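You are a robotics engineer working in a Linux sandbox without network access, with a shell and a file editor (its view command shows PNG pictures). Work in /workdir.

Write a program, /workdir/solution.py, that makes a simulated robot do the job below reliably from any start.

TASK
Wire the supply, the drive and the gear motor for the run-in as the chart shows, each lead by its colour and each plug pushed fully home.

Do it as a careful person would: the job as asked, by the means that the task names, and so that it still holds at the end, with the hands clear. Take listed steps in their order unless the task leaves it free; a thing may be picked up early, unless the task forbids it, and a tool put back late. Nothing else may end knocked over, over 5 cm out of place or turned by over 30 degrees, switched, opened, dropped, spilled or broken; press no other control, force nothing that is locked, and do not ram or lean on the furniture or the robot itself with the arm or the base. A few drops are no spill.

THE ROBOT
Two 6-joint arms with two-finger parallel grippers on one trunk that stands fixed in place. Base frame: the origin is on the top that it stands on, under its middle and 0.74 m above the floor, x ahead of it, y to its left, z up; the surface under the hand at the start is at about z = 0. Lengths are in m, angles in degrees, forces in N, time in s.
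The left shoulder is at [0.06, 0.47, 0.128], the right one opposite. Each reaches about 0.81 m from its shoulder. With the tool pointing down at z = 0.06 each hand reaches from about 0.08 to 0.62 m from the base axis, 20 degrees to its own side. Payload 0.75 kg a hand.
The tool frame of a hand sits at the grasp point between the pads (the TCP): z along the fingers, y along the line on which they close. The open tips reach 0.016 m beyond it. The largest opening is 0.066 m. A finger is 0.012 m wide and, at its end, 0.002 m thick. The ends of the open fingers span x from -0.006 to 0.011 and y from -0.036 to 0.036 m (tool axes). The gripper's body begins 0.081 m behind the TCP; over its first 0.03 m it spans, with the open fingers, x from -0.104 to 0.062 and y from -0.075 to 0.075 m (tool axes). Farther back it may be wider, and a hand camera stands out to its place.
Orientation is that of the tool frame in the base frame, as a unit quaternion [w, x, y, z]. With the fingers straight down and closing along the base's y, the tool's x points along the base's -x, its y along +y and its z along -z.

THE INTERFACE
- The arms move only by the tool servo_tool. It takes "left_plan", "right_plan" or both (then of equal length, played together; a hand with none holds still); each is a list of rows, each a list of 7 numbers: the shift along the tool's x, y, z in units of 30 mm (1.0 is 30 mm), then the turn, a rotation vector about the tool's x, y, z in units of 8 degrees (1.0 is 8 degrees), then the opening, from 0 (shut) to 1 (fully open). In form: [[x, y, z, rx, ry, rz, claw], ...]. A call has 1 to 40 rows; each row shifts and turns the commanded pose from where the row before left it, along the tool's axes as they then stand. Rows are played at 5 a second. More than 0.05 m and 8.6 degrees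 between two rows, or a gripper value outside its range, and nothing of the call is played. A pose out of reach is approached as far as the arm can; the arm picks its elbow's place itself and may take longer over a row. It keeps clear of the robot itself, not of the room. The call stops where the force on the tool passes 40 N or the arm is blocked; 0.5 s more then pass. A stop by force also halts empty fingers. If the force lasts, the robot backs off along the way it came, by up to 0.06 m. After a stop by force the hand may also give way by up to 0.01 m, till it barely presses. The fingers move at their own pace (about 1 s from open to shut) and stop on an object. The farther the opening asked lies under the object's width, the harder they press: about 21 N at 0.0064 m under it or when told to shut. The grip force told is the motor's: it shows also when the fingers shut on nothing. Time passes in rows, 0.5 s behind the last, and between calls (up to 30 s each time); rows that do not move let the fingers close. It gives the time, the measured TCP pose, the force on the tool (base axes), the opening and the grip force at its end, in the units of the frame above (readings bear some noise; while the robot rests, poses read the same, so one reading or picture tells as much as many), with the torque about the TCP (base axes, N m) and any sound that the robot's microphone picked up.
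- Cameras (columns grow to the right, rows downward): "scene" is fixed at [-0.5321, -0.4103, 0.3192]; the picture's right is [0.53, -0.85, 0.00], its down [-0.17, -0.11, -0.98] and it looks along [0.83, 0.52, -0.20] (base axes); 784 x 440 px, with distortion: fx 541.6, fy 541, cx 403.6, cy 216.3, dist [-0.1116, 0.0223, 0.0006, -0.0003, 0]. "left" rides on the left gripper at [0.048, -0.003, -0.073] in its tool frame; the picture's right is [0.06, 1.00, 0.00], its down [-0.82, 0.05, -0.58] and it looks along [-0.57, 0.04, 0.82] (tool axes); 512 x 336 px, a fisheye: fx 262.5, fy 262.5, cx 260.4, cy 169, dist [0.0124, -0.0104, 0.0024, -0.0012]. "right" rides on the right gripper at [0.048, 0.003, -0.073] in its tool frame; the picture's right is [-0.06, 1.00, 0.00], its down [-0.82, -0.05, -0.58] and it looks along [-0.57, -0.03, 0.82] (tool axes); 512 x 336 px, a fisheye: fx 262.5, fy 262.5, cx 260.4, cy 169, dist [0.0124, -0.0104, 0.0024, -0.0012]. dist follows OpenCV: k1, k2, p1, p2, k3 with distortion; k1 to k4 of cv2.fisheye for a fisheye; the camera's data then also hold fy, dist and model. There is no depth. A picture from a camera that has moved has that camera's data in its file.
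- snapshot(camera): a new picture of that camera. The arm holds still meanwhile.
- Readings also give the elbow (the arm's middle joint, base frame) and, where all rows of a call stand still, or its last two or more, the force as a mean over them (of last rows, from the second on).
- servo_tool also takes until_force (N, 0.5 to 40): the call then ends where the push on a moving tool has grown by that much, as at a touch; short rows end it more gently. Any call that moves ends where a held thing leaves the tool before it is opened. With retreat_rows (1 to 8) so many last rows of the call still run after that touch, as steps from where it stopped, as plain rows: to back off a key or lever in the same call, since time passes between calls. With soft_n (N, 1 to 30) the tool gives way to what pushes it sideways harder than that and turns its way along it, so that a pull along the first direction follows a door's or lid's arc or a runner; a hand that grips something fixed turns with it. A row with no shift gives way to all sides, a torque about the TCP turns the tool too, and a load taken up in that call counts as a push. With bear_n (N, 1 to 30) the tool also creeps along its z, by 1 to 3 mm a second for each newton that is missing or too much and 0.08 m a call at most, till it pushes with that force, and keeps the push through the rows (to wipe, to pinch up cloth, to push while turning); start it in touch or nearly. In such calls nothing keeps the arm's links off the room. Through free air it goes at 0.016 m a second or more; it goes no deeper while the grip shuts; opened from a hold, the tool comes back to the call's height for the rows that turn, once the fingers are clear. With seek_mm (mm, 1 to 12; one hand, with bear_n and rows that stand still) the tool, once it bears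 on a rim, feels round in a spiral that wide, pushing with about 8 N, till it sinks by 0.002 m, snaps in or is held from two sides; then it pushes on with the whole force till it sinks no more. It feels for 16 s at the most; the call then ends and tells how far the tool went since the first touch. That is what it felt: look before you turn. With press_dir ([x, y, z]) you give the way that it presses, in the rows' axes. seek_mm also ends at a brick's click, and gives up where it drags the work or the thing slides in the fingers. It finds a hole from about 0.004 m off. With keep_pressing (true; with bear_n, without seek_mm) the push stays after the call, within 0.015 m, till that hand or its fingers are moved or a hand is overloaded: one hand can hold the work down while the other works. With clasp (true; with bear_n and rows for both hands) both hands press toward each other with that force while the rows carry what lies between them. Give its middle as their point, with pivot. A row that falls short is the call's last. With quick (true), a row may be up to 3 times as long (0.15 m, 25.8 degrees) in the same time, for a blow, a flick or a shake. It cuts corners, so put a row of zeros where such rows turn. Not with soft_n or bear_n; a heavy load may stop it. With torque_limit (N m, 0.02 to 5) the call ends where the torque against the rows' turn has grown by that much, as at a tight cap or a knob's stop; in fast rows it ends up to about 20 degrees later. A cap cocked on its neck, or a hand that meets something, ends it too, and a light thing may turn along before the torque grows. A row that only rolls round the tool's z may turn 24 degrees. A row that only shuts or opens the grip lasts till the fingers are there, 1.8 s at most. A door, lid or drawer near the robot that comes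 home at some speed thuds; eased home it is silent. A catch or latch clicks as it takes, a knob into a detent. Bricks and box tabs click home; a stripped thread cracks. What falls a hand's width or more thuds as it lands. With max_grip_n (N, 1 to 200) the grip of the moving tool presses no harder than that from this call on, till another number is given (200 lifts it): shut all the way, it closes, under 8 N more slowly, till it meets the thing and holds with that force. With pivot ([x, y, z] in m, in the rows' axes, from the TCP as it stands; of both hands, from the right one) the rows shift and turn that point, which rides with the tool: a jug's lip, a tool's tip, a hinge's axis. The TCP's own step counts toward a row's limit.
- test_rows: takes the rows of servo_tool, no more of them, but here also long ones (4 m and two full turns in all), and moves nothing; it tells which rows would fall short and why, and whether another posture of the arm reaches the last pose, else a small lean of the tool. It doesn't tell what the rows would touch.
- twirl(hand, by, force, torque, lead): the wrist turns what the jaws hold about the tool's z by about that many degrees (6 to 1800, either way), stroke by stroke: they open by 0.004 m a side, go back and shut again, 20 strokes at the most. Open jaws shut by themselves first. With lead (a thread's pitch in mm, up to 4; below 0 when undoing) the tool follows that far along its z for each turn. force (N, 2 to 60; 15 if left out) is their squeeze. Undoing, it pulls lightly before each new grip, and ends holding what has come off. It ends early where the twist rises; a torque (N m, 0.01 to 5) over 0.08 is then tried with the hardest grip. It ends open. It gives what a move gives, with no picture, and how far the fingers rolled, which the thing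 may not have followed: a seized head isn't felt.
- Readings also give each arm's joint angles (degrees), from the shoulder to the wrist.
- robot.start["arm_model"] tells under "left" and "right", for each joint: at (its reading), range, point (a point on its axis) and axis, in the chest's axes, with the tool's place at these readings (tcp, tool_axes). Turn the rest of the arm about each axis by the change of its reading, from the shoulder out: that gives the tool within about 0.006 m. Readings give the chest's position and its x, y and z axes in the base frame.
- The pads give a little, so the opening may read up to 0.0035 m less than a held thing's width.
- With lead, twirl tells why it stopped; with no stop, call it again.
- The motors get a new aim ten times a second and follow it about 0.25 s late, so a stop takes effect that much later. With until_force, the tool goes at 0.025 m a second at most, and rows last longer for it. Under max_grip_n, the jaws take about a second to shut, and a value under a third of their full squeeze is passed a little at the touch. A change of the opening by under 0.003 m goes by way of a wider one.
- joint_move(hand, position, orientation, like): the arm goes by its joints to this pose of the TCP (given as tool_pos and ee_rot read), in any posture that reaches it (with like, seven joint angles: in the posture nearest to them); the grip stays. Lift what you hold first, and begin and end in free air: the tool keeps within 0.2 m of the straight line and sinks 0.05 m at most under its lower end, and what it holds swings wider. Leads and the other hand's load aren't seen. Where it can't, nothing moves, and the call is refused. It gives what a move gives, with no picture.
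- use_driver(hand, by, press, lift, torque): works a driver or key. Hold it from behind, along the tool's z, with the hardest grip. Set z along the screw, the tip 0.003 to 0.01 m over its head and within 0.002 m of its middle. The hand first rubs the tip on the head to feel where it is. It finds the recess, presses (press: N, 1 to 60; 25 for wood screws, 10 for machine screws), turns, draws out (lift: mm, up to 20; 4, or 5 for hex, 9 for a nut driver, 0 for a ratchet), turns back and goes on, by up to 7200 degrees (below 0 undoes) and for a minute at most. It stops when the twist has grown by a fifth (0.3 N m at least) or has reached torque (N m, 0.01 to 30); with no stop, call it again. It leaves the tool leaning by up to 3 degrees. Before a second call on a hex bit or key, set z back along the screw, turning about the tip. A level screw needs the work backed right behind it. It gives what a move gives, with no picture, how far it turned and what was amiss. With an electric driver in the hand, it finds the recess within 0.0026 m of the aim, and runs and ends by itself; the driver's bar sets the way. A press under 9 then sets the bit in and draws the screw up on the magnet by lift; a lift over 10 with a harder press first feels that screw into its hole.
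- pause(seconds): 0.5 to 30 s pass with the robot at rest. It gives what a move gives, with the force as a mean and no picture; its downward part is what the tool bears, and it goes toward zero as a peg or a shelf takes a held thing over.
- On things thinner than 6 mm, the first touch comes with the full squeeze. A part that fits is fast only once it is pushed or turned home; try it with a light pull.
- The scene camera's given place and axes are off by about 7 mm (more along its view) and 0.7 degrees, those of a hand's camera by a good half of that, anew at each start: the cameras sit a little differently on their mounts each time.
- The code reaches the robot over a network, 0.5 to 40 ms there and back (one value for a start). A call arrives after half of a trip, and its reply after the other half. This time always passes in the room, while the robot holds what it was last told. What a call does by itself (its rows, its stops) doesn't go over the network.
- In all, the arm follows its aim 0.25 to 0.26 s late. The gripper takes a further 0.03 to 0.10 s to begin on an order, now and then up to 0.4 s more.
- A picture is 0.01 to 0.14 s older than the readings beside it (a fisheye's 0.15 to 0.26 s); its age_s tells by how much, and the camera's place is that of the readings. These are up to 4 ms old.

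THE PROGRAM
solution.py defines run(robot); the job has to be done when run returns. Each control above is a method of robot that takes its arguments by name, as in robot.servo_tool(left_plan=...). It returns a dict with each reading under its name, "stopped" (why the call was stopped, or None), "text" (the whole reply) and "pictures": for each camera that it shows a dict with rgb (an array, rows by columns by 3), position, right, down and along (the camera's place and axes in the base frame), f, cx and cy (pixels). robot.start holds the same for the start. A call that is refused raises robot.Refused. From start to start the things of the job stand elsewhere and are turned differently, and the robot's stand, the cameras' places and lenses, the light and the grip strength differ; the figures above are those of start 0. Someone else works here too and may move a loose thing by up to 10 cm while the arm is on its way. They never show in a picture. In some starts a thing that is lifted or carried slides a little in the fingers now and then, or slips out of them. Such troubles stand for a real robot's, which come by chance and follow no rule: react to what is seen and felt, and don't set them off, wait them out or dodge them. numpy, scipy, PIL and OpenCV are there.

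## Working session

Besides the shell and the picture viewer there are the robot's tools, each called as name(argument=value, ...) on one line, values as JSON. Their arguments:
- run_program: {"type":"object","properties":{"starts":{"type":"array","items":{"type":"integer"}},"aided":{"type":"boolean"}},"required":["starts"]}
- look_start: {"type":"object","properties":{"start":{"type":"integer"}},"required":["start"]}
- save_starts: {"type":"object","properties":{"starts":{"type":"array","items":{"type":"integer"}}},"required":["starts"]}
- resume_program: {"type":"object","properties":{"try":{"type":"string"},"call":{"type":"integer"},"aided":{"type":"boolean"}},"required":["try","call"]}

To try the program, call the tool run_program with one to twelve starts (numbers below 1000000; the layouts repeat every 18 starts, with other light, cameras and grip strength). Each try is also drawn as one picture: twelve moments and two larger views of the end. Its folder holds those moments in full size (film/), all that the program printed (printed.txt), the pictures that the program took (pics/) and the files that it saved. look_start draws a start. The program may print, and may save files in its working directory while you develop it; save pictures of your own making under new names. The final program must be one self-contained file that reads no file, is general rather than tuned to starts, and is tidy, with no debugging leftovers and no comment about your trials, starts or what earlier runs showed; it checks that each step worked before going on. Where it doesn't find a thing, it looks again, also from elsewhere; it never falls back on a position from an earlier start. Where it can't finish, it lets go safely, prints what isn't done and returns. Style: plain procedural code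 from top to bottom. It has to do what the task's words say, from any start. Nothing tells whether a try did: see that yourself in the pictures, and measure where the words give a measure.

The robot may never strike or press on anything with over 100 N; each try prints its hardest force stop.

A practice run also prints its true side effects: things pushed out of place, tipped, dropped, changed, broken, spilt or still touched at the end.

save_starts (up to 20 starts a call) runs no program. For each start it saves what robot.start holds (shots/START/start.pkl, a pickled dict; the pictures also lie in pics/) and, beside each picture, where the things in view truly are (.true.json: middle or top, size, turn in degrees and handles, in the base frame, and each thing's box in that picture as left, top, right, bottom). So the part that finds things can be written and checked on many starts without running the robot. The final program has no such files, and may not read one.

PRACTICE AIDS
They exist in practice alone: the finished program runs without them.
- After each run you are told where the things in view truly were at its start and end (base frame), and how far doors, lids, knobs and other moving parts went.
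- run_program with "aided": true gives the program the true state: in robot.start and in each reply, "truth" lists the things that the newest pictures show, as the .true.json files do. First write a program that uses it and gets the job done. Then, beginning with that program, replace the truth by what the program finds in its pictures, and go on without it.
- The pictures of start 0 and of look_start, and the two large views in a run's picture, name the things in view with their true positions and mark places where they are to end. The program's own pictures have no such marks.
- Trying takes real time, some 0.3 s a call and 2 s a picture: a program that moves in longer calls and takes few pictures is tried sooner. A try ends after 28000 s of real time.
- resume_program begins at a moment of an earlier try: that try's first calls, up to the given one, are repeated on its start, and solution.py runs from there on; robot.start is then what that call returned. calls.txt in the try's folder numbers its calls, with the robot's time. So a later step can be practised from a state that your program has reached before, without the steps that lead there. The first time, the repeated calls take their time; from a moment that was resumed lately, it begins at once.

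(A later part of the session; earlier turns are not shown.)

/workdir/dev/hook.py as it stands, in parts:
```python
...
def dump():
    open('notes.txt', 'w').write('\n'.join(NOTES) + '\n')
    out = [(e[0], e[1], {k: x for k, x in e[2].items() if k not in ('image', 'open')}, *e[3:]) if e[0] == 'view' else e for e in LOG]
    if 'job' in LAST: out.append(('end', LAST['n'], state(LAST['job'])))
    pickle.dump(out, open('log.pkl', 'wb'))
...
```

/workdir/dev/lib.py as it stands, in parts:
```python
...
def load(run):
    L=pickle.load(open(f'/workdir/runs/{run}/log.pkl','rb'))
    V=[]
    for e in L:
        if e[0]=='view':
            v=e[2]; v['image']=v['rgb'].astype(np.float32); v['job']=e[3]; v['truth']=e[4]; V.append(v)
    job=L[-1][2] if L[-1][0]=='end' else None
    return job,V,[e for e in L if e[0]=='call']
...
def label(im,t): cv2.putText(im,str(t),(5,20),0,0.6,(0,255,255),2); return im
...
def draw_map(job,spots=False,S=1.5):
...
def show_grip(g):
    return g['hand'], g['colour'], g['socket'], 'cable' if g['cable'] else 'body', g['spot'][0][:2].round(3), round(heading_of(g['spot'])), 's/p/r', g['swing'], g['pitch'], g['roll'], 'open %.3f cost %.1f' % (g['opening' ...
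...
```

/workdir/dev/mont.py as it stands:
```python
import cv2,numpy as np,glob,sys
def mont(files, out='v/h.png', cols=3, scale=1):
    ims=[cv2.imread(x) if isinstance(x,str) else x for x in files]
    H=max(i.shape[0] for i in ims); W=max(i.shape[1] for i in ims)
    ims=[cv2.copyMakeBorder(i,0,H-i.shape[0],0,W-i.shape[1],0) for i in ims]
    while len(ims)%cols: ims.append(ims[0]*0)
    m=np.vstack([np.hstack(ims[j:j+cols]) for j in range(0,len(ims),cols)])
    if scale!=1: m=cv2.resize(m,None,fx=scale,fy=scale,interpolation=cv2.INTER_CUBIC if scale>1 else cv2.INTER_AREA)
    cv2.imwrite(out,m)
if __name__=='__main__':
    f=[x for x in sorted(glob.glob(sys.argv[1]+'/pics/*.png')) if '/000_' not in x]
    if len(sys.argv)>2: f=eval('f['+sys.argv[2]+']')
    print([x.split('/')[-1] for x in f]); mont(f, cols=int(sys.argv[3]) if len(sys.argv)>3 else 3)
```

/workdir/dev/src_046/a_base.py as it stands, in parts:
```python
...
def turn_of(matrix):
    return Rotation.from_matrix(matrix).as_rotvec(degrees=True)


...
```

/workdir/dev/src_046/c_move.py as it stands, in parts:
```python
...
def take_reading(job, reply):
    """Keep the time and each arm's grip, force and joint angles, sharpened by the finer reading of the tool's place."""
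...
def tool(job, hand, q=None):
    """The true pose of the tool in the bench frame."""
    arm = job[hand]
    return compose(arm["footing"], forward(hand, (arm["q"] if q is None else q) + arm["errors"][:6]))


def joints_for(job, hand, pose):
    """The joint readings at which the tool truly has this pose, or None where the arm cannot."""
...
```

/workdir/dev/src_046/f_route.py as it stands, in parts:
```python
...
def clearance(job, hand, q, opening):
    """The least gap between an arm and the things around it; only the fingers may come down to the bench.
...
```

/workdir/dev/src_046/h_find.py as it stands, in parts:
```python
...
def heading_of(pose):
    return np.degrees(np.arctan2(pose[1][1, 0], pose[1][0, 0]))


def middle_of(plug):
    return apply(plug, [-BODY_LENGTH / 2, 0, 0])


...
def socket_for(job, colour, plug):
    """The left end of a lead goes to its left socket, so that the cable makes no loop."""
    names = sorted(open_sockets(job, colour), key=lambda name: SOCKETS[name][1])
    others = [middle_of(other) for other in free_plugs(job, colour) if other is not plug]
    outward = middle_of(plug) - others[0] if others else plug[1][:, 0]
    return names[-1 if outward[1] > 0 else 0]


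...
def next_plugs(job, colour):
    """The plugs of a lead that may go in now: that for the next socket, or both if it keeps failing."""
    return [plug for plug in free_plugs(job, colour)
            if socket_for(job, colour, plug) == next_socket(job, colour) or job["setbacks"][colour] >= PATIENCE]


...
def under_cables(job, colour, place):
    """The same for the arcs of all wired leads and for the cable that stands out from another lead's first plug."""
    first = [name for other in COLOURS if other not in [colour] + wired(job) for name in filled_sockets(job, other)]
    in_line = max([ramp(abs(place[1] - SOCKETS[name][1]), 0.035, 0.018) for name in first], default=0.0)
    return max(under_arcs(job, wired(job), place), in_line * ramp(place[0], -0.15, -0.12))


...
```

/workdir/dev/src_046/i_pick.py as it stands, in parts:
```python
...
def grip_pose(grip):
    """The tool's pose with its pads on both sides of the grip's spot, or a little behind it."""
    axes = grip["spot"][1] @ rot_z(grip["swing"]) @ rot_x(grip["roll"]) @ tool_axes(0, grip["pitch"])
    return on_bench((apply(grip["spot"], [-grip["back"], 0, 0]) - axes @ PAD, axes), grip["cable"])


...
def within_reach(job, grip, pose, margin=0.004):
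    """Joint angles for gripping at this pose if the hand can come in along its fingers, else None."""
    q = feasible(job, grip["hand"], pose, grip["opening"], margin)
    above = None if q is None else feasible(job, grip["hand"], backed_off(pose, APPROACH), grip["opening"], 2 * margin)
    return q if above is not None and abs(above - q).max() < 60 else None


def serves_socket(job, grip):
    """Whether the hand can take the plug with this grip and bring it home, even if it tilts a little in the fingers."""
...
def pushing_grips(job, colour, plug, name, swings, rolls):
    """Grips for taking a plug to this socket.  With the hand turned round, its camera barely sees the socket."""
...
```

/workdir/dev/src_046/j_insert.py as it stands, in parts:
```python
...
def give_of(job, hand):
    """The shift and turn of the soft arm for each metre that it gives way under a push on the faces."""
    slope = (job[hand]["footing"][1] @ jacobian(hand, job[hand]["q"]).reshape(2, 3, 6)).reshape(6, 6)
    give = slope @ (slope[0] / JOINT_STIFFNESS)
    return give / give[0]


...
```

```bash
cd /workdir; cat > /tmp/c7.py <<'E'
import sys,re; sys.path.insert(0,'/workdir/dev')
from lib import *
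from multiprocessing import Pool
def one(run):
    job,V,C=load(run); N={}; sock=None; held=None; out=[]
    for l in open('runs/'+run+'/notes.txt'):
        m=re.search(r'GRIP (\w+) (\w+) (.*) body.*s/p/r (\S+) (\S+) (\S+)',l)
        if m: sock=m[3]; spr=(int(m[4]),int(m[5]),int(m[6]))
        if 'home?' in l: sock=None
        m=re.match(r'\[(\d+)\]    push (.*)',l)
        if m and sock: N[int(m[1])]=(sock,[float(x) for x in re.findall(r'-?\d+\.?\d*',m[2])],spr)
    cur=None
    for c in C:
        if c[2]!='servo_tool': continue
        hand='left' if 'left_plan' in c[3] else 'right'; r=c[4]; take_reading(job,r); t=tool(job,hand)
        if c[1] not in N: before=t; continue
        if c[1]-1 not in N: cur=dict(run=run,n=c[1],hand=hand,sock=N[c[1]][0],spr=N[c[1]][2],rows=[],snap=None,q=job[hand]['q'].copy(),give=give_of(job,hand)); out.append(cur); first=before
        cur['rows'].append(np.r_[N[c[1]][1][:7],turn_of(t[1]@first[1].T),r[hand+'_opening']*1000])
        if r.get('heard')=='snap' and cur['snap'] is None: cur['snap']=len(cur['rows'])-1
    return out
if __name__=='__main__':
    runs=[p.split('/')[-1] for r in sys.argv[1:] for p in sorted(glob.glob('runs/%s*'%r))]
    with Pool(6) as P: A=sum(P.map(one,runs),[])
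    pickle.dump(A,open('/tmp/att.pkl','wb'))
E
time python3 /tmp/c7.py 042 043 045 046; python3 - <<'E'
import pickle,numpy as np
np.set_printoptions(precision=1,suppress=True,linewidth=200)
A=pickle.load(open('/tmp/att.pkl','rb'))
for r in ('042','043','045','046'):
  for h in ('left','right'):
    B=[a for a in A if a['run'].startswith(r) and int(a['run'].split('start')[1])%18!=11 and a['snap'] and a['hand']==h]
    X=np.array([np.r_[a['rows'][a['snap']-1][0]-a['rows'][a['snap']-1][1],a['rows'][a['snap']-1][1:10]] for a in B])
    print(r,h,len(B),'lead,depth,y,z,F,turn mean',X.mean(0),'sd',X.std(0))
E
```

```text
multiprocessing.pool.RemoteTraceback: 
"""
Traceback (most recent call last):
  File "/tmp/c7.py", line 15, in one
    hand='left' if 'left_plan' in c[3] else 'right'; r=c[4]; take_reading(job,r); t=tool(job,hand)
                                                             ~~~~~~~~~~~~^^^^^^^
  File "<string>", line 340, in take_reading
TypeError: 'NoneType' object does not support item assignment
"""

The above exception was the direct cause of the following exception:

Traceback (most recent call last):
  File "/tmp/c7.py", line 23, in <module>
    with Pool(6) as P: A=sum(P.map(one,runs),[])
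                             ~~~~~^^^^^^^^^^
TypeError: 'NoneType' object does not support item assignment

real	0m15.969s
user	0m23.940s
sys	0m5.125s
Traceback (most recent call last):
  File "<stdin>", line 3, in <module>
FileNotFoundError: [Errno 2] No such file or directory: '/tmp/att.pkl'
```

```bash
cd /workdir; sed -i 's/^    cur=None$/    cur=None\n    if job is None: return []/' /tmp/c7.py; time python3 /tmp/c7.py 042 043 045 046; python3 - <<'E'
import pickle,numpy as np
np.set_printoptions(precision=1,suppress=True,linewidth=200)
A=pickle.load(open('/tmp/att.pkl','rb'))
for r in ('042','043','045','046'):
  for h in ('left','right'):
    B=[a for a in A if a['run'].startswith(r) and int(a['run'].split('start')[1])%18!=11 and a['snap'] and a['hand']==h]
    X=np.array([np.r_[a['rows'][a['snap']-1][0]-a['rows'][a['snap']-1][1],a['rows'][a['snap']-1][1:10]] for a in B])
    print(r,h,len(B),'lead,depth,y,z,F,turn mean',X.mean(0),'sd',X.std(0))
for a in A:
    if a['snap'] is None and a['rows'][-1][1]>3.4 and int(a['run'].split('start')[1])%18!=11:
        print(a['run'],a['n'],a['hand'][0],a['sock'].ljust(12),a['spr'],a['rows'][-1],'give',(a['give'][3:]*0.025))
E
```

```text
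042 left 42 lead,depth,y,z,F,turn mean [ 11.7   9.8  -0.   -0.7 -11.8   7.4   2.7  -0.    1.   -0.4] sd [5.3 1.1 0.4 0.5 1.7 3.9 3.3 0.2 0.3 0.6]
042 right 44 lead,depth,y,z,F,turn mean [  7.9   7.5   0.2  -0.6 -11.6  -4.8   3.    0.    0.7   0.2] sd [4.2 2.4 0.3 0.5 1.7 3.6 4.5 0.2 0.3 0.5]
043 left 25 lead,depth,y,z,F,turn mean [ 11.9   9.5   0.   -0.7 -11.9   8.1   2.5   0.1   1.   -0.4] sd [5.5 1.6 0.3 0.5 1.9 4.7 2.  0.2 0.3 0.5]
043 right 23 lead,depth,y,z,F,turn mean [  8.    7.    0.2  -0.6 -11.8  -5.4   2.9   0.1   0.7   0.1] sd [3.5 2.  0.2 0.6 1.6 2.  3.6 0.2 0.3 0.5]
045 left 17 lead,depth,y,z,F,turn mean [ 12.1   9.7   0.1  -0.4 -11.4   6.    2.   -0.2  -0.1   0.3] sd [6.  1.2 0.3 0.3 1.6 2.7 2.2 0.3 0.3 0.4]
045 right 23 lead,depth,y,z,F,turn mean [  9.7   7.5   0.2  -0.3 -11.4  -6.1   1.6   0.2  -0.1  -0.3] sd [6.1 2.2 0.4 0.3 1.3 3.9 3.1 0.2 0.2 0.4]
046 left 45 lead,depth,y,z,F,turn mean [ 13.1   9.6  -0.1  -0.3 -12.1   5.6   1.6  -0.2  -0.1   0.1] sd [6.7 0.9 0.4 0.3 1.4 3.2 2.4 0.3 0.2 0.4]
046 right 48 lead,depth,y,z,F,turn mean [  8.6   7.5   0.1  -0.4 -11.5  -5.3   2.    0.1  -0.1  -0.2] sd [4.9 2.2 0.4 0.4 1.7 2.6 2.6 0.2 0.3 0.4]
042_start26 208 l -            (0, 19, 11) [ 37.    9.4  -0.1  -2.2 -17.5  13.7   5.8   0.4   2.   -1.   13.9] give [ 0.1 -1.6  1.7]
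042_start32 113 r ENCODER      (0, 19, 0) [ 37.   11.6   0.5  -1.6 -21.4  -9.6   3.   -0.6   2.1   1.5  14.9] give [-0.1 -2.  -1.6]
042_start32 132 r ENCODER      (0, 19, 0) [ 36.   11.7  -0.3  -1.8 -21.8 -10.8 -11.3  -0.8   2.2   1.   14.9] give [-0.2 -2.  -1.6]
042_start32 149 r ENCODER      (0, 19, 0) [ 32.   11.5   0.2  -1.7 -21.  -12.8   2.6  -0.1   1.7   1.   14.9] give [-0.2 -2.  -1.6]
042_start32 168 r ENCODER      (0, 19, 0) [ 30.   11.6   0.1  -1.4 -19.  -11.4   1.2  -0.6   1.6   1.   14.9] give [-0.2 -2.  -1.6]
042_start32 185 r ENCODER      (0, 19, 0) [ 36.   12.    0.7  -1.6 -20.3  -4.7  -0.2   0.2   2.    0.8  14.9] give [-0.2 -2.1 -1.5]
042_start32 205 r ENCODER      (0, 19, 0) [ 33.   11.9   0.4  -1.  -19.5  -8.5   2.1  -0.    1.7   0.4  14.9] give [-0.1 -2.1 -1.5]
046_start48 320 l -            (0, 19, 0) [ 40.   11.3   0.2  -1.  -16.6   9.7   0.1  -0.2   0.1   0.2  14.6] give [ 0.1 -1.6  1.7]
046_start48 338 l -            (0, 19, 0) [ 40.   10.6  -0.3  -0.7 -14.    1.4   2.4  -0.5  -0.2   0.3  14.6] give [ 0.1 -1.6  1.7]
046_start48 359 l -            (0, 19, 0) [ 40.   12.4  -0.1  -1.7 -14.8   5.1   1.6  -0.3   0.1   0.1  14.3] give [ 0.1 -1.6  1.7]
046_start49 197 r 0 V          (0, 19, -11) [ 37.    8.3   0.3  -0.7 -12.2  -5.2   1.9   0.1   0.1   0.3  13.9] give [-0.1 -1.  -1.9]
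046_start49 217 r 0 V          (0, 19, -11) [ 37.    9.2   0.5  -0.2 -13.4 -11.6   2.    0.2   0.2  -0.1  13.7] give [-0.1 -1.  -1.9]
046_start49 235 r 0 V          (0, 19, -11) [ 36.    8.1   0.4  -0.2 -13.7 -10.7   2.    0.3   0.1   0.3  13.7] give [-0.1 -1.  -1.9]
046_start49 319 l -            (0, 19, 0) [ 36.    8.6   0.5  -0.8 -16.5   9.2   3.9  -0.1  -0.    1.   14.4] give [ 0.1 -1.6  1.7]
046_start49 336 l -            (0, 19, 0) [ 36.    8.6  -0.   -0.6 -14.2   2.4   1.1  -0.4   0.    0.2  13.8] give [ 0.1 -1.6  1.7]
046_start50 175 r -            (0, 19, 11) [ 37.    9.8   0.3  -0.6 -16.6 -10.    2.6   0.7  -0.3  -0.2  13.9] give [-0.1 -1.6 -1.7]
046_start51 154 l -            (0, 19, 11) [ 36.    8.4  -0.9  -1.  -14.9   0.8   2.9  -0.7  -0.1  -0.3  13.8] give [ 0.1 -1.7  1.7]
046_start51 173 l -            (0, 19, 11) [ 37.    7.5  -0.5  -0.7 -14.8  -0.1   1.   -0.9  -0.1   0.2  13.8] give [ 0.1 -1.7  1.7]
046_start51 230 r motor POWER  (27, 14, -11) [ 21.   11.5  -0.8  -1.5 -21.3  -9.9   3.8   0.2  -0.1  -0.9  13.6] give [-0.1 -4.  -0.2]
046_start51 246 r motor POWER  (27, 14, -11) [ 23.   12.3  -0.1  -0.7 -22.7  -7.6   3.4   0.3  -0.3  -0.6  13.6] give [-0.1 -4.  -0.3]
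046_start51 262 r motor POWER  (27, 14, -11) [ 22.   13.3  -0.   -1.8 -19.5  -8.9   4.    0.4  -0.1  -1.   13.6] give [-0.2 -4.  -0.3]
046_start51 363 r motor POWER  (0, 19, 0) [ 19.   10.9   0.3  -0.7 -20.6  -6.9   7.3   0.   -0.2  -0.   13.8] give [ 0.1 -4.  -0.2]
046_start51 376 r motor POWER  (0, 19, 0) [ 23.   11.7   0.4  -1.  -23.  -10.6   5.8   0.4  -0.1  -0.7  13.8] give [ 0.  -3.9 -0.2]
046_start54 286 l motor POWER  (0, 19, 0) [ 36.    7.3  -0.1   0.3 -12.8  15.2   0.9   0.    0.1   0.   13.9] give [ 0.2 -0.7  1.9]
046_start54 305 l motor POWER  (0, 19, 0) [36.   6.6 -0.5  0.6 -7.9 -0.4  2.3 -1.  -1.  -1.1 14. ] give [ 0.2 -0.7  1.9]
046_start54 322 l motor POWER  (0, 19, 0) [33.   6.8 -0.1  0.2 -9.3  0.8  1.8 -0.3  0.1  0.1 13.9] give [ 0.2 -0.7  2. ]
046_start54 359 l motor POWER  (0, 19, 0) [36.   8.5 -0.9  0.5 -9.2 -1.1  3.3 -0.9 -0.6 -0.2 13.8] give [ 0.2 -0.7  1.9]
046_start54 378 l motor POWER  (0, 19, 0) [ 34.    6.    0.8   1.2 -11.7   9.2   3.9  -0.1   0.1   0.2  13.8] give [ 0.2 -0.7  1.9]
046_start54 397 l motor POWER  (0, 19, 0) [ 34.    6.6  -0.    0.3 -12.1  20.6   2.9  -0.3  -0.1  -0.1  13.8] give [ 0.2 -0.7  1.9]
046_start54 436 l motor POWER  (0, 19, 0) [ 33.    5.8  -0.7   0.8 -11.6  12.5   2.8  -0.6  -0.1  -0.1  13.9] give [ 0.1 -0.7  1.9]
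046_start54 455 l motor POWER  (0, 19, 0) [ 37.    5.5  -0.1   0.2 -10.4   9.9  -0.6   0.4  -0.2  -0.6  13.9] give [ 0.1 -0.7  1.9]
046_start54 557 l motor POWER  (0, 19, 0) [33.   6.   0.4 -0.1 -8.6  1.5  1.1 -0.   0.2  0.2 13.8] give [ 0.1 -0.7  1.9]
046_start59 310 l -            (0, 19, 5) [ 40.   11.1   0.   -0.7 -15.4   9.6   1.3  -0.3   0.1   0.7  13.8] give [ 0.1 -1.6  1.7]
046_start59 328 l -            (0, 19, 5) [ 40.   11.2   0.   -0.4 -15.2   3.3  -6.4  -0.1  -0.1   0.4  13.8] give [ 0.1 -1.6  1.7]
real	0m15.446s
user	0m26.130s
sys	0m3.539s
```

```bash
cd /workdir; python3 - <<'E'
import pickle,numpy as np
np.set_printoptions(precision=1,suppress=True,linewidth=200)
A=pickle.load(open('/tmp/att.pkl','rb'))
for s,h in (('-','left'),('-','right'),('0 V','right'),('MOTOR','left')):
  for a in A:
    if a['sock']==s and a['hand']==h and int(a['run'].split('start')[1])%18!=11 and a['rows'][-1][1]>3.4:
        R=np.array(a['rows']); k=a['snap'] or len(R)
        print(a['run'],h[0],s,'S' if a['snap'] else 'j',' '.join('%.1f/%.0f'%(r[1],-r[4]) for r in R[:k]),'| lead %.0f'%(R[k-1][0]-R[k-1][1]))
E
```

```text
042_start103 l - S 1.4/2 1.8/4 4.2/6 6.5/2 8.0/7 8.2/7 9.1/9 9.7/12 | lead 16
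042_start135 l - S -0.1/3 1.9/4 2.8/4 3.6/2 6.0/4 6.8/9 7.3/8 7.8/11 10.8/12 | lead 17
042_start24 l - S 0.9/2 2.2/4 6.0/3 6.1/2 6.8/6 7.6/8 8.1/10 9.1/14 11.5/12 | lead 18
042_start25 l - S 0.8/3 1.0/5 1.1/8 6.8/6 7.0/3 7.5/9 8.3/10 8.7/11 8.9/12 9.2/15 | lead 24
042_start26 l - j 1.3/2 2.6/3 3.2/2 4.1/6 7.1/6 8.0/9 8.6/9 8.6/12 8.8/12 9.0/16 9.4/18 | lead 28
042_start26 l - S 1.3/2 1.9/1 3.1/6 4.8/2 5.5/3 6.6/6 7.2/10 7.6/10 10.4/11 | lead 19
042_start28 l - S 0.6/2 2.3/4 3.3/5 4.7/2 7.4/1 8.0/6 9.0/9 9.6/9 10.0/10 | lead 18
042_start30 l - S 1.4/4 2.3/1 3.5/5 5.7/2 7.3/8 8.3/10 8.6/10 | lead 14
042_start33 l - S 0.0/1 2.7/-0 3.6/2 4.5/3 7.5/5 8.5/7 8.9/7 9.6/9 10.6/12 | lead 17
042_start34 l - S 0.8/2 2.5/3 3.3/6 5.5/2 6.6/6 7.2/8 8.3/10 8.6/12 | lead 17
043_start23 l - S 0.2/2 1.6/3 3.0/6 3.4/2 6.4/5 7.1/9 7.7/8 7.8/11 8.1/10 8.3/14 10.0/14 | lead 25
043_start27 l - S 1.2/3 2.1/4 3.6/6 4.3/3 6.6/2 7.6/8 8.5/11 8.9/13 | lead 17
043_start31 l - S 0.3/3 0.5/4 0.6/7 6.0/6 6.3/3 7.1/8 8.0/11 8.7/13 | lead 17
043_start35 l - S -0.6/1 1.8/2 3.8/5 6.1/3 7.6/6 8.0/8 9.2/12 9.6/13 | lead 15
043_start36 l - S 1.4/2 2.6/4 4.1/4 6.7/6 7.5/8 8.1/9 8.8/11 | lead 14
043_start41 l - S 0.9/1 2.7/3 4.4/0 5.7/4 8.8/7 8.9/10 10.0/8 11.0/12 13.9/7 | lead 16
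045_start103 l - S 1.2/1 1.5/2 2.5/6 2.6/8 5.0/5 8.0/8 8.3/10 8.7/10 10.5/12 12.4/11 | lead 21
045_start105 l - S -0.3/2 1.6/3 2.9/6 5.3/3 5.8/6 5.9/7 6.5/8 7.3/11 7.8/12 8.2/13 | lead 24
045_start106 l - S 0.7/2 1.9/3 2.8/5 3.5/4 6.9/7 7.3/8 8.0/11 8.3/10 | lead 18
045_start34 l - S 0.1/2 1.1/3 3.1/4 3.6/3 6.4/5 7.5/8 7.9/8 8.6/11 | lead 16
046_start48 l - j 1.5/2 5.0/-0 5.9/3 7.0/6 7.4/7 7.9/7 9.0/6 10.3/11 10.4/12 10.6/15 11.0/16 11.3/17 | lead 29
046_start48 l - j 0.8/1 3.9/2 4.1/2 6.0/2 6.6/7 7.3/7 7.8/7 9.6/9 9.7/10 10.0/14 10.2/14 10.6/14 | lead 29
046_start48 l - j 1.8/0 4.2/2 5.1/1 6.0/6 6.8/7 7.7/6 9.1/8 9.4/10 9.6/13 9.7/14 11.7/14 12.4/15 | lead 28
046_start48 l - S 0.9/2 1.4/5 3.9/4 5.6/2 7.5/5 8.0/7 8.3/9 9.0/10 9.3/12 | lead 21
046_start49 l - j 0.6/1 2.0/3 3.0/5 5.8/6 6.5/8 6.9/8 7.6/11 8.1/12 8.2/14 8.4/16 8.6/16 | lead 27
046_start49 l - j 0.6/2 1.7/3 3.0/4 5.6/3 6.4/6 6.9/8 7.3/10 7.4/12 7.6/12 8.1/13 8.6/14 | lead 27
046_start49 l - S 0.3/2 2.4/4 3.6/6 5.9/3 6.9/7 7.2/8 8.2/10 8.5/11 8.8/13 | lead 21
046_start51 l - j 0.3/1 1.4/3 3.0/4 5.2/4 6.3/4 7.1/7 7.4/8 7.7/11 8.1/12 8.1/14 8.4/15 | lead 28
046_start51 l - j 0.3/2 2.1/4 4.9/4 5.3/3 5.3/4 6.4/8 6.8/10 7.2/10 7.5/12 7.7/13 7.5/15 | lead 30
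046_start51 l - S 0.1/4 2.1/5 3.8/4 5.0/3 5.3/5 6.3/8 6.9/10 7.0/10 7.6/12 7.8/15 9.7/14 | lead 26
046_start52 l - S 0.8/1 2.0/3 3.4/5 3.9/3 5.2/5 7.2/6 7.9/6 8.4/9 9.0/10 9.5/12 | lead 22
046_start53 l - S 0.0/2 1.4/0 3.5/5 5.4/2 6.8/5 8.0/7 8.6/9 9.4/11 | lead 15
046_start54 l - S 0.3/1 2.2/3 3.3/4 3.6/4 6.7/6 7.5/8 7.9/9 8.5/12 8.9/13 | lead 20
046_start55 l - S 1.8/1 2.9/3 3.7/2 4.1/2 7.2/6 8.1/7 8.7/10 9.2/10 9.6/11 9.7/13 | lead 23
046_start56 l - S -0.1/2 1.3/4 2.6/6 5.3/4 5.7/7 5.8/8 6.0/10 6.8/11 7.1/11 7.8/14 | lead 24
046_start57 l - S 0.7/2 1.8/4 3.7/6 6.0/3 6.9/5 8.1/8 8.6/7 9.3/11 | lead 17
046_start58 l - S 1.0/2 2.4/4 3.3/5 6.5/4 7.1/6 7.6/8 8.3/10 8.6/12 9.2/13 | lead 20
046_start59 l - j 2.3/1 3.3/1 5.8/3 6.2/3 6.5/4 9.0/6 9.7/7 9.6/9 9.8/10 10.3/14 10.7/13 11.1/15 | lead 29
046_start59 l - j 0.6/1 3.0/2 4.1/3 4.6/3 6.0/3 8.8/7 9.0/9 9.2/11 9.7/13 10.1/14 11.0/16 11.2/15 | lead 29
046_start59 l - S 2.4/1 3.2/3 4.8/5 5.6/5 8.3/8 8.4/8 8.9/9 9.5/10 10.3/13 10.9/14 | lead 23
042_start32 r - S 1.4/3 2.5/3 3.7/5 4.1/3 7.6/7 7.9/8 8.6/7 9.2/12 9.6/11 | lead 19
045_start104 r - S 1.0/1 1.5/3 3.7/4 4.2/2 7.2/5 8.1/7 8.7/8 9.3/9 9.8/13 | lead 19
046_start50 r - j 1.6/1 3.0/2 4.0/3 6.7/3 7.8/7 8.4/8 8.9/10 9.1/11 9.2/13 9.3/15 9.8/17 | lead 27
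046_start50 r - S 0.5/2 2.6/3 3.0/1 2.9/4 3.4/5 6.1/5 8.0/9 8.4/10 9.2/11 | lead 21
045_start103 r 0 V S 0.7/2 2.4/3 2.7/6 4.2/3 4.5/4 6.5/4 8.0/7 8.4/8 8.9/9 9.4/12 | lead 24
046_start49 r 0 V j 1.4/2 1.5/4 1.9/6 6.1/4 7.0/3 7.2/4 7.9/8 8.2/9 8.3/9 8.3/11 8.3/12 | lead 29
046_start49 r 0 V j 0.6/3 0.8/4 2.8/5 3.2/1 6.1/4 6.6/6 7.0/8 7.7/10 8.1/10 8.4/12 9.2/13 | lead 28
046_start49 r 0 V j 0.4/3 0.6/4 2.5/4 3.2/3 5.9/6 6.6/7 7.0/9 7.1/9 7.5/11 7.8/11 8.1/14 | lead 28
046_start53 r 0 V S 0.6/1 0.8/0 2.7/6 3.1/2 3.2/4 3.6/6 6.2/6 8.1/10 8.4/11 9.0/12 | lead 24
043_start36 l MOTOR S -0.5/3 1.3/3 1.8/7 3.2/8 3.2/4 3.9/9 4.4/12 4.6/13 | lead 21
```

```bash
cd /workdir; awk -F'[][]' '$2>=215 && $2<=262 || $2>=352 && $2<=400' runs/046_start51/notes.txt | cut -c1-130; grep -n "PIN_LENGTH =" src/*.py
```

```text
[218] close fit 0.9 [-0.  -0.2  0. ] -0.5
[221] shut 0.0 0.0136 [-0.4 -0.4 -0.7]
[222] pull [-0.1094 -0.0867] to [-0.1   -0.331  0.14 ] -60 end [-0.139   0.1901] -> [-0.1304 -0.023 ] 85
[226]    held 0.61 [ 16.5  -0.7 -17. ] [-2.6 14.1 -0.6]
[226]    held 0.57 [ 15.5  -0.6 -15.4] [-2.2  9.8 -0.5]
[226]    held 0.82 [ 18.7  -1.  -20.9] [-2.6 22.6 -0.8]
[226]    held 0.86 [ 18.7  -1.  -21.2] [-2.  25.5 -1. ]
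[226]    tip [-21.2   0.3  -4.6] off [-0.2  0.1  0.2]
[230]    push 0 [ 1.  -0.9 -0.4] [-2.7 -4.2 -0.1] [0. 0. 0.]
[231]    push 4 [3.9 0.7 0.1] [-1.8 -4.5 -1.3] [0. 0. 0.]
[232]    push 7 [ 7.  -0.2 -0.3] [-3.8 -6.9  1. ] [ 0.  -0.5 -0.1]
[233]    push 11 [ 8.9 -0.6 -0.5] [-7.1 -4.7  1.5] [ 0.  -0.6  0.3]
[234]    push 14 [ 9.7 -0.7 -0.7] [-13.   -7.7   0.4] [ 0.  -0.4  0.7]
[235]    push 18 [10.5 -0.6 -0.7] [-16.2 -10.4   3.4] [ 0.  -0.2  1.2]
[236]    push 21 [11.5 -0.8 -1.5] [-21.3  -9.9   3.8] [ 0.  -0.1  1.8]
[237]    held 0.28 [ 19.4  -2.  -21.1] [-3.8 22.6 -1.3]
[237]    held 0.0 [ 18.7  -1.  -20.9] [-2.6 22.6 -0.8]
[237]    held 0.0 [ 18.7  -1.  -20.9] [-2.6 22.6 -0.8]
[237]    held 0.0 [ 15.6  -0.9 -25.6] [-3.  44.6 -1. ]
[237]    held 0.37 [ 22.   -2.8 -18.7] [-5.1  8.4 -1. ]
[237]    tip [12.4 -2.  -1.3] off [-0.2  0.1 -0. ]
[239]    held 0.62 [ 19.5  -0.9 -21.6] [-1.7 22.9 -0.5]
[239]    held 0.64 [ 19.   -0.7 -21.6] [-1.2 24.9 -0.2]
[239]    held 0.59 [ 19.8  -0.8 -22.1] [-1.4 23.4 -0.3]
[239]    held 0.59 [ 18.   -0.6 -20.6] [-1.5 26.7  0.1]
[239]    held 0.62 [ 20.   -0.8 -22.4] [-1.4 22.5 -0.8]
[239]    tip [-27.2   2.1  -0.1] off [ 0.  -0.2  0.1]
[246]    push 2 [2.1 0.5 0.6] [-3.  -4.5 -0.3] [0. 0. 0.]
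[247]    push 6 [5.8 0.3 0.5] [-2.1 -4.   0.4] [0. 0. 0.]
[248]    push 9 [ 8.5 -0.2 -0.5] [-3.6 -5.7 -1.1] [ 0.  -0.1 -0.3]
[249]    push 13 [ 9.8 -0.2 -0.7] [-8.1 -3.7  3.2] [ 0.  -0.2  0.2]
[250]    push 16 [10.7 -0.2 -0.7] [-12.7  -8.    2.1] [ 0.  -0.1  0.8]
[251]    push 20 [11.7 -0.1 -0.8] [-18.4  -7.2   4. ] [ 0.  -0.   1.4]
[252]    push 23 [12.3 -0.1 -0.7] [-22.7  -7.6   3.4] [ 0.  -0.2  2. ]
[253]    held 0.0 [ 19.5  -0.9 -21.6] [-1.7 22.9 -0.5]
[253]    held 0.0 [ 19.5  -0.9 -21.6] [-1.7 22.9 -0.5]
[253]    held 0.0 [ 19.5  -0.9 -21.6] [-1.7 22.9 -0.5]
[253]    held 0.0 [ 16.4  -0.8 -26.3] [-2.  44.9 -0.6]
[253]    held 0.0 [ 20.7  -0.9 -16.1] [-1.6  0.9 -0.4]
[253]    tip [12.6 -0.6 -0.8] off [-0.2  0.3  0.1]
[255]    held 0.69 [ 19.8  -0.9 -22.7] [-2.2 23.4 -0.7]
[255]    held 0.64 [ 19.   -0.8 -22.5] [-1.4 26.7 -0.3]
[255]    held 0.66 [ 19.1  -0.9 -22.7] [-1.1 26.9 -0.2]
[255]    held 0.66 [ 16.5  -0.6 -20. ] [-1.5 31.1 -0.3]
[255]    held 0.63 [ 19.6  -0.9 -23.2] [-1.8 25.8 -0.5]
[255]    tip [-27.3   0.6  -1.2] off [-0.1 -0.3 -0.1]
[262]    push 1 [ 1.  -0.5 -0.2] [-0.7 -5.5 -0.6] [0. 0. 0.]
[352] pull [-0.1232 -0.0637] to [-0.07  -0.351  0.14 ] -40 end [-0.3588  0.2065] -> [-0.2196 -0.0767] 109
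[356]    held 0.85 [ 11.3  -0.3 -18.3] [-1.2 21.1 -0.4]
[356]    tip [-25.7  -0.6  -3.6] off [-0.6 -0.1  0.4]
[363]    push 1 [1.6 0.1 0.4] [-3.1 -4.6 -0.5] [0. 0. 0.]
[364]    push 5 [5.8 0.6 0. ] [-0.1 -3.  -1.5] [0. 0. 0.]
[365]    push 8 [6.8 0.2 0.1] [-4.  -3.9 -2.8] [ 0.  -0.4 -0. ]
[366]    push 12 [ 9.2  0.3 -0.2] [-9.3 -8.3  2.6] [ 0.  -0.6 -0.1]
[367]    push 15 [10.3  0.3 -0.4] [-14.5  -7.7   4.8] [ 0.  -0.8  0.2]
[368]    push 19 [10.9  0.3 -0.7] [-20.6  -6.9   7.3] [ 0.  -1.   0.5]
[369]    held 0.54 [ 12.9  -0.6 -18.3] [ 0.  21.2  0. ]
[369]    held 0.49 [ 10.   -0.1 -19.7] [ 0.3 30.7  0.2]
[369]    held 0.61 [  7.2   0.4 -14. ] [ 0.6 31.7  0.4]
[369]    held 0.69 [  3.5  -0.5 -17.3] [-2.4 43.8 -1.2]
[369]    held 0.53 [  8.8   0.2 -14.3] [ 0.5 28.2 -0. ]
[369]    tip [12.3  0.2  0.2] off [-0.5 -0.1 -0. ]
[371]    held 0.88 [ 11.5  -0.4 -19.3] [-0.4 22.2 -0.1]
[371]    tip [-27.6  -0.2  -1.4] off [-0.2 -0.3 -0. ]
[376]    push 2 [ 1.5  0.8 -0. ] [-2.3 -4.7  0.6] [0. 0. 0.]
[377]    push 5 [4.8 0.7 0. ] [-2.1 -3.3  0.7] [0. 0. 0.]
[378]    push 9 [ 7.9  0.2 -0.7] [-4.3 -2.9 -0.4] [ 0.  -0.4  0. ]
[379]    push 12 [ 9.4  0.1 -0.7] [-6.6 -5.9 -2. ] [ 0.  -0.6  0.6]
[380]    push 16 [10.1  0.2 -0.9] [-13.7  -5.1   2.1] [ 0.  -0.8  1.2]
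[381]    push 19 [10.9  0.2 -0.9] [-17.2  -4.7  -0.1] [ 0.  -0.9  1.9]
[382]    push 23 [11.7  0.4 -1. ] [-23.  -10.6   5.8] [ 0.  -1.1  2.6]
[383]    held 0.56 [ 12.6  -0.5 -19.3] [ 0.5 22.3  0.2]
[383]    held 0.49 [ 11.9  -0.4 -19.7] [ 0.6 25.1  0.3]
[383]    held 0.52 [ -1.   -0.7 -20.9] [-3.4 57.3 -2.2]
[383]    held 0.65 [ -0.9  -0.7 -19.2] [-3.4 54.8 -2.4]
[383]    held 0.54 [  9.    0.1 -14.8] [ 0.5 28.1  0.1]
[383]    tip [13.2  0.3 -0.8] off [-0.6 -0.1  0.2]
[385]    held 0.77 [ 11.9  -0.4 -20.3] [ 0.2 23.3  0.1]
[385]    held 0.98 [ 10.5  -0.4 -19.9] [-0.4 28.7 -0.2]
[385]    tip [-30.8   0.9  -1.8] off [-0.1 -0.1  0.2]
[389]    push 0 [-0.3  1.2 -0.6] [-2.5 -3.   0. ] [0. 0. 0.]
[390]    push 4 [ 3.8  1.  -0.3] [-1.2 -6.   0.8] [0. 0. 0.]
[391]    push 7 [ 6.3  1.2 -0.2] [-0.9 -3.8  0.2] [ 0.  -0.6  0.2]
[392]    push 11 [ 7.4  0.7 -0.8] [-7.9 -3.4  0. ] [ 0.  -1.5  0.4]
[393]    push 14 [ 9.5  0.1 -1.5] [-8.6 -2.3 -4.4] [ 0.  -2.1  1.1]
[394]    push 18 [10.6  0.  -1.6] [-14.4  -2.5  -4.9] [ 0.  -2.2  2.2]
[395]    push 21 [11.5 -0.1 -1.8] [-17.4  -4.1  -2.9] [ 0.  -2.1  3.3]
[396]    push 25 [14.  -0.  -1.8] [-17.9  -2.7  -6.3] [ 0.  -2.1  4.6]
[397]    push 27 [14.5 -0.  -2. ] [-22.1  -5.3  -5.1] [ 0.  -2.1  4.6]
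src/a_base.py:36:PIN_LENGTH = {"red": 0.0132, "black": 0.0132, "orange": 0.0088, "green": 0.0122}
```

```bash
cd /workdir; ls runs/046_start54/check*.pkl | tr '\n' ' '; cat src/f_route.py | sed -n 1,125p; sed -n 25,60p src/a_base.py
```

```text
runs/046_start54/check108.pkl runs/046_start54/check110.pkl runs/046_start54/check112.pkl runs/046_start54/check124.pkl runs/046_start54/check140.pkl runs/046_start54/check152.pkl runs/046_start54/check173.pkl runs/046_start54/check184.pkl runs/046_start54/check201.pkl runs/046_start54/check215.pkl runs/046_start54/check225.pkl runs/046_start54/check246.pkl runs/046_start54/check249.pkl runs/046_start54/check251.pkl runs/046_start54/check267.pkl runs/046_start54/check277.pkl runs/046_start54/check340.pkl runs/046_start54/check35.pkl runs/046_start54/check350.pkl runs/046_start54/check415.pkl runs/046_start54/check417.pkl runs/046_start54/check427.pkl runs/046_start54/check46.pkl runs/046_start54/check523.pkl runs/046_start54/check525.pkl runs/046_start54/check535.pkl runs/046_start54/check63.pkl runs/046_start54/check78.pkl runs/046_start54/check89.pkl 

# ---------------------------------------------------------------- keeping clear

# The devices as boxes (two corners each) and upright drums (x, y, radius, height) in the bench frame.
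BOXES = np.array([[[0, 0.164, 0], [0.12, 0.334, 0.11]], [[0, -0.115, 0], [0.07, 0.115, 0.1]],
                  [[0, -0.305, 0], [0.05, -0.175, 0.097]], [[0.05, -0.41, 0], [0.18, -0.26, 0.14]]])
MOTOR_DRUM = np.array([[0.098, -0.322, 0.031, 0.262]])

# The robot's own feet as drums in the base frame, the slope of its post and the thickness of its arms.
ROBOT_FEET = np.array([[0, 0, 0.057, 0.058], [-0.004, 0, 0.035, 0.085]] + [
    [x, y, radius, height] for y in (0.47, -0.47)
    for x, radius, height in ((0.066, 0.12, 0.012), (0.062, 0.112, 0.088), (0.06, 0.05, 0.17), (-0.08, 0.11, 0.08))])
POST_LEAN = 0.31
LINK_RADII = (0.019, 0.019, 0.03, 0.025, 0.025, 0.03, 0.035, 0.027, 0.027, 0.027)


def hand_balls(opening):
    """Balls (middle in the tool's frame, radius) that cover the fingers, the gripper and the wrist."""
    finger = np.array([[-0.004, 0.001, 0.014, 0.002], [0.004, 0.001, 0.014, 0.002], [0.001, 0.005, 0.002, 0.007],
                       [0.0, 0.008, -0.013, 0.011], [-0.001, 0.012, -0.032, 0.016], [0.0, 0.011, -0.055, 0.02],
                       [-0.0185, 0.013, -0.054, 0.008]])
    finger[:, 1] += opening / 2
    body = [[0, y, -0.1, 0.025] for y in (-0.055, -0.02, 0.02, 0.055)]
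    body += [[x, 0, -0.11, 0.032] for x in (-0.08, -0.045, 0.04)] + [[0.048, 0, -0.085, 0.024]]
    return np.vstack([finger, finger * [1, -1, 1, 1], body, [[0, 0, -0.145, 0.04], [0, 0, -HAND_LENGTH, 0.04]]])


def arm_balls(job, hand, q, opening):
    """The balls of the hand with its load, of the elbow's flanks and, last, eight along the arm, in the bench frame."""
    elbow, wrist, pose = arm_chain(hand, q + job[hand]["errors"][:6])
    balls = np.vstack([*job[hand]["load"], hand_balls(opening)])
    flanks = elbow + np.outer([0.04, -0.04], rot_z(-SIDE[hand] * q[0])[:, 1])
    links = np.vstack([flanks, np.linspace(wrist, elbow, 6)[1:], np.linspace(elbow, shoulder(hand), 5)[1:4]])
    return apply(job[hand]["footing"], np.vstack([apply(pose, balls[:, :3]), links])), np.r_[balls[:, 3], LINK_RADII]


def box_distance(points, boxes):
    beyond = np.maximum(boxes[:, 0] - points[..., None, :], points[..., None, :] - boxes[:, 1])
    return (np.linalg.norm(np.maximum(beyond, 0), axis=-1) + np.minimum(beyond.max(axis=-1), 0)).min(axis=-1)


def drum_distance(points, drums):
    off = np.linalg.norm(points[..., None, :2] - drums[:, :2], axis=-1) - drums[:, 2]
    above = points[..., 2:] - drums[:, 3]
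    return (np.hypot(np.maximum(off, 0), np.maximum(above, 0)) + np.minimum(np.maximum(off, above), 0)).min(axis=-1)


def robot_distance(points):
    """Distance of points in the base frame from the robot's post and from the feet of the post and the arms."""
    post = np.hypot(points[..., 0] + POST_LEAN * (points[..., 2] - 0.085), points[..., 1]) - 0.022
    return np.minimum(post, drum_distance(points, ROBOT_FEET))


def device_distance(job, points):
    """Distance of points in the bench frame from the devices and from the plugs that are in."""
    plugs = [socket_place(name) + [[-0.045, -0.009, -0.009], [0, 0.009, 0.009]] for name in job["plugged"]]
    return np.minimum(box_distance(points, np.array(list(BOXES) + plugs)), drum_distance(points, MOTOR_DRUM))


def clearance(job, hand, q, opening):
    """The least gap between an arm and the things around it; only the fingers may come down to the bench.

    The robot keeps clear of itself by its own readings.
    """
    points, radii = arm_balls(job, hand, q, opening)
    other, pose, balls = other_hand(hand), forward(hand, q), hand_balls(opening)
    others, other_radii = arm_balls(job, other, job[other]["q"], FULL_OPENING)
    chart = np.max([0.087 - points @ CHART_NORMAL, points[:, 2] - 0.29, abs(points[:, 1]) - 0.33], axis=0)
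    return min((device_distance(job, points) - radii).min(), (chart - radii)[:-3].min(),
               (points[:, 2] - radii)[radii > 0.02].min() - 0.012,
               (robot_distance(apply(pose, balls[:, :3])) - balls[:, 3]).min(),
               robot_distance(apply(bench_pose(job["bench"]), points[-8:-3])).min() - 0.07,
               (np.linalg.norm(points[:, None] - others, axis=-1) - radii[:, None] - other_radii).min() - 0.02)


def feasible(job, hand, pose, opening, margin):
    """Joint angles for a pose that is in reach and clear by the margin, else None."""
    q = joints_for(job, hand, pose)
    if q is None or np.min([q - JOINT_LOW, JOINT_HIGH - q]) < min(3.0, 600 * margin):
        return None
    return q if clearance(job, hand, q, opening) >= margin else None


def softness(q):
    """A cost for an elbow that is nearly straight."""
    return 3 * ramp(q[2], 65, 30)


def ways_round(job, hand, start, goal):
    """Lists of joint angles to pass between two postures: straight, then ever higher and wider."""
    yield []
    ends = [tool(job, hand, q) for q in (start, goal)]
    for height in (0.11, 0.17, 0.24, 0.33):
        lifted = [(np.r_[place[:2], max(place[2], height)], axes) for place, axes in ends]
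        drawn = [(np.r_[np.clip(place[0], -0.13, -0.1), place[1:]], axes) for place, axes in lifted]
        for poses in (lifted[:1], lifted[1:], lifted, drawn, [lifted[0], *drawn, lifted[1]]):
            stops = [joints_for(job, hand, pose) for pose in poses]
            if all(q is not None for q in stops):
                yield stops
    for height in (0.2, 0.33):
        raised = [raised_posture(hand, q, height) for q in (start, goal)]
        yield raised
        yield [raised[0], np.r_[raised[0][:5], raised[1][5]], raised[1]]


def ways_aside(job, hand, start, goal):
    """Ways that begin or end along the faces, for an arm that is too stretched to rise."""
    shift = [0, 0.12 * own_side(job, hand), 0.015]
    first, last = (joints_for(job, hand, moved(tool(job, hand, q), shift)) for q in (start, goal))
    if first is not None:
        yield from ([first] + stops for stops in ways_round(job, hand, first, goal))
    if last is not None:
        yield from (stops + [last] for stops in ways_round(job, hand, start, last))


def raised_posture(hand, q, height):
    """Fingers straight down at this height, with the same swing of the arm and roll of the wrist."""
    out = np.clip(np.hypot(*(arm_chain(hand, q)[1] - shoulder(hand))[:2]), 0.28, 0.4)
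    plain = inverse(hand, (np.r_[shoulder(hand)[:2] + [out, 0], height], tool_axes(0)))
    return np.r_[q[0], plain[1:5], q[5]]


def route(job, hand, start, goal, opening, margin):
    """A clear path of joint angles from one posture to another, or None."""
    "+": ("red", 0.081), "-": ("black", 0.029), "MOTOR": ("orange", -0.027), "ENCODER": ("green", -0.083),
    "motor POWER": ("orange", -0.211), "motor ENCODER": ("green", -0.269),
}
SOCKET_HEIGHT = 0.048
DISC_RADIUS = 0.0135

# Each lead joins the two sockets of its colour.  The drive takes 24 V unless the chart shows otherwise.
WIRING = {"red": ("24 V", "+"), "black": ("0 V", "-"), "orange": ("MOTOR", "motor POWER"),
          "green": ("ENCODER", "motor ENCODER")}

# A plug's frame has its origin at the front of its body and x toward the pin.  The green one is square, the rest round.
PIN_LENGTH = {"red": 0.0132, "black": 0.0132, "orange": 0.0088, "green": 0.0122}
BODY_LENGTH = 0.0297
RELIEF_LENGTH = 0.011
LYING_HEIGHT = 0.0075
CABLE_RADIUS = 0.0023
CABLE_LENGTH = 0.31

# The arm: shoulder, elbow offset, link lengths and joint ranges.
SHOULDER = np.array([0.06, 0.47, 0.1283])
ELBOW = np.array([0.05956, 0.0, 0.3])
FOREARM = 0.3
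HAND_LENGTH = 0.2
JOINT_LOW = np.array([-172.0, -100.0, 20.0, -120.0, 12.0, -172.5])
JOINT_HIGH = np.array([172.0, 67.0, 174.0, 120.0, 122.0, 172.5])
FULL_OPENING = 0.066


# ---------------------------------------------------------------- geometry

def unit(v):
    v = np.asarray(v, float)
    return v / (np.linalg.norm(v, axis=-1, keepdims=True) + 1e-12)


def wrap(angle):
```

```bash
cd /workdir; ls runs/046_start54/film | head -20; ls runs/046_start54 | grep -v check
```

```text
00_0s.png
01_42s.png
02_88s.png
03_112s.png
04_162s.png
05_231s.png
06_327s.png
07_459s.png
08_634s.png
09_743s.png
10_870s.png
11_987s.png
calls.txt
film
film.png
log.pkl
notes.txt
pics
printed.txt
solution.py
```

```bash
cd /workdir; cat > /tmp/d1.py <<'E'
import sys; sys.path.insert(0,'/workdir/dev')
from lib import *
ims=[]
for n in (108,110,246,249,251,267,340,523):
    job=pickle.load(open('runs/046_start54/check%d.pkl'%n,'rb'))
    ims.append(label(draw_map(job),n))
    if n<267: continue
    for plug in next_plugs(job,'orange'):
        name=socket_for(job,'orange',plug)
        G=[g for g in pushing_grips(job,'orange',plug,name,(0, 8, -8, 16, -16, 27, -27), (0, 5, -5, 11, -11, 18, -18)) if g['hand']=='right']
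        G.sort(key=lambda g:g['cost'])
        print(n,name,middle_of(plug),heading_of(plug),[(round(g['cost'],1),g['swing'],g['pitch'],g['roll'],round(g['crowd'],1),within_reach(job,g,grip_pose(g)) is not None,serves_socket(job,g)) for g in G[:4]], 'under',under_cables(job,'orange',middle_of(plug)))
        g=next((g for g in G if serves_socket(job,g)),None); print('   first ok',g and show_grip(g))
        g=G[0]; q=joints_for(job,'right',grip_pose(g)); print(q, q is not None and clearance(job,'right',q,g['opening']), 'left at',tool(job,'left')[0])
mont(ims,2)
E
python3 /tmp/d1.py; sed -n 125,200p src/f_route.py
```

```text
267 MOTOR [-0.13   0.124  0.007] -128.9808071172571 [(np.float64(13.0), 0, 19, 0, np.float64(6.5), False, False), (np.float64(13.1), 0, 19, -5, np.float64(6.5), False, False), (np.float64(13.1), 0, 19, 5, np.float64(6.5), False, False), (np.float64(13.3), 0, 25, 0, np.float64(6.5), False, False)] under 1.0
   first ok None
None False left at [-0.11   0.061  0.191]
267 motor POWER [-0.107 -0.032  0.007] -96.44496155710708 [(np.float64(0.0), 0, 19, 0, np.float64(0.0), False, False), (np.float64(0.1), 0, 19, 5, np.float64(0.0), False, False), (np.float64(0.1), 0, 19, -5, np.float64(0.0), False, False), (np.float64(0.3), 0, 25, 0, np.float64(0.0), False, False)] under 0.0
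   first ok None
None False left at [-0.11   0.061  0.191]
340 motor POWER [-0.11   0.004  0.007] -46.41914144515718 [(np.float64(0.3), 0, 19, 0, np.float64(0.0), False, False), (np.float64(0.4), 0, 19, 5, np.float64(0.0), False, False), (np.float64(0.4), 0, 19, -5, np.float64(0.0), False, False), (np.float64(0.6), 0, 25, 0, np.float64(0.0), False, False)] under 0.0
   first ok None
[ 88.606  39.952  73.076 -17.134  81.747 136.25 ] -0.023751792924099374 left at [-0.108  0.06   0.19 ]
340 MOTOR [-0.141  0.05   0.007] -143.9060423986848 [(np.float64(5.8), 0, 19, 0, np.float64(0.0), False, False), (np.float64(5.9), 0, 19, -5, np.float64(0.0), False, False), (np.float64(5.9), 0, 19, 5, np.float64(0.0), False, False), (np.float64(6.1), 0, 25, 0, np.float64(0.0), False, False)] under 1.0
   first ok None
[  81.868   49.883   54.305    9.807   90.487 -138.271] -0.04720605637671957 left at [-0.108  0.06   0.19 ]
523 motor POWER [-0.082 -0.029  0.007] -18.238787319070997 [(np.float64(0.1), 0, 19, 0, np.float64(0.0), False, False), (np.float64(0.2), 0, 19, 5, np.float64(0.0), False, False), (np.float64(0.2), 0, 19, -5, np.float64(0.0), False, False), (np.float64(0.4), 0, 25, 0, np.float64(0.0), False, False)] under 0.0
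   first ok ('right', 'orange', 'motor POWER', 'body', array([-0.082, -0.029]), -18, 's/p/r', 16, 25, 18, 'open 0.036 cost 2.8')
[ 86.997  29.427  92.099 -23.779  65.827 112.34 ] -0.03085527572942653 left at [-0.11   0.06   0.191]
523 MOTOR [-0.146  0.014  0.007] -152.32212220464345 [(np.float64(0.4), 0, 19, 0, np.float64(0.0), False, False), (np.float64(0.5), 0, 19, -5, np.float64(0.0), False, False), (np.float64(0.5), 0, 19, 5, np.float64(0.0), False, False), (np.float64(0.7), 0, 25, 0, np.float64(0.0), False, False)] under 0.0
   first ok None
[  81.098   40.05    72.812   11.727   80.274 -133.279] -0.03842005720801854 left at [-0.11   0.06   0.191]
    """A clear path of joint angles from one posture to another, or None."""
    needed = min(margin, *(clearance(job, hand, q, opening) - 0.002 for q in (start, goal)))
    lowest = min(0.1, *(tool(job, hand, q)[0][2] - 0.005 for q in (start, goal)))
    for stops in itertools.chain(ways_round(job, hand, start, goal), ways_aside(job, hand, start, goal)):
        path = []
        for a, b in zip([start] + stops, stops + [goal]):
            path += straight_path(job, hand, a, b) or joint_path(a, b)
        if all(clearance(job, hand, q, opening) >= needed and tool(job, hand, q)[0][2] > lowest for q in path):
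            return path
    return None


def take_over(job, hand, rise=0.01):
    """Give the arm a known command just above where it stands."""
    place, axes = forward(hand, job[hand]["q"])
    aim = inverse(hand, (place + [0, 0, rise], axes))
    aim = job[hand]["q"] if aim is None else aim
    place, axes = forward(hand, aim)
    quaternion = np.roll(Rotation.from_matrix(axes).as_quat(), 1)
    try:
        take_reading(job, job["robot"].joint_move(hand=hand, position=place.tolist(), orientation=quaternion.tolist()))
    except job["robot"].Refused:
        aim = job[hand]["q"]
    job[hand].update(aim=aim.copy(), unsure=False)


def go(job, hand, goal, opening=None, margin=0.015):
    """Travel to these joint angles, if there are any, through free air; True if the arm got there."""
    arm = job[hand]
    for _ in range(0 if goal is None else 2):
        if arm["unsure"]:
            take_over(job, hand)
        path = route(job, hand, arm["q"], goal, max(arm["opening"], opening or 0), margin)
        if path is None:
            return False
        if follow(job, hand, path, opening, rest=2):
            return True
        if arm["load"] and arm["stopped"]:
            break
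    return False


def slide(job, hand, pose, opening=None, rest=1, learn=0.6):
    """Move the tool straight to a pose close by; True if it got there unhindered."""
    if job[hand]["unsure"]:
        take_over(job, hand, 0.0)
    goal = joints_for(job, hand, pose)
    path = None if goal is None else straight_path(job, hand, job[hand]["q"], goal, 0.008)
    return path is not None and follow(job, hand, path, opening, rest, learn)


def park(job, hand):
    goal = raised_posture(hand, np.zeros(6), 0.32)
    return abs(job[hand]["q"] - goal).max() < 3 or go(job, hand, goal) or go(job, hand, goal, margin=0.002)


def work_with(job, hand):
    """Get the other arm out of this one's way."""
    park(job, other_hand(hand))
    job["working"] = hand


def nearest_posture(job, hand, place, heading, pitch, opening, margin):
    """Joint angles at or near a wished pose that are in reach and clear, or None."""
    options = itertools.product((0, 0.03, -0.03, 0.06), (0, 0.04, -0.04, 0.08, -0.08), (0, 0.03, 0.06),
                                (0, -15, 15, -30), (0, 15, -15, 30, -30), (0, 25, -25))
    scale = np.array([0.03, 0.04, 0.03, 12, 15, 20])
    for *shift, lean, roll, swing in sorted(options, key=lambda option: np.linalg.norm(option / scale)):
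        q = feasible(job, hand, (np.add(place, shift), tool_axes(heading + swing, pitch + lean, roll)), opening, margin)
        if q is not None and softness(q) < 2.5:
            return q
    return NoneTraceback (most recent call last):
  File "/tmp/d1.py", line 15, in <module>
    mont(ims,2)
    ~~~~^^^^^^^
  File "/workdir/dev/mont.py", line 9, in mont
    cv2.imwrite(out,m)
    ~~~~~~~~~~~^^^^^^^
cv2.error: OpenCV(4.12.0) :-1: error: (-5:Bad argument) in function 'imwrite'
> Overload resolution failed:
>  - Expected 'filename' to be a str or path-like object
>  - Expected 'filename' to be a str or path-like object
```

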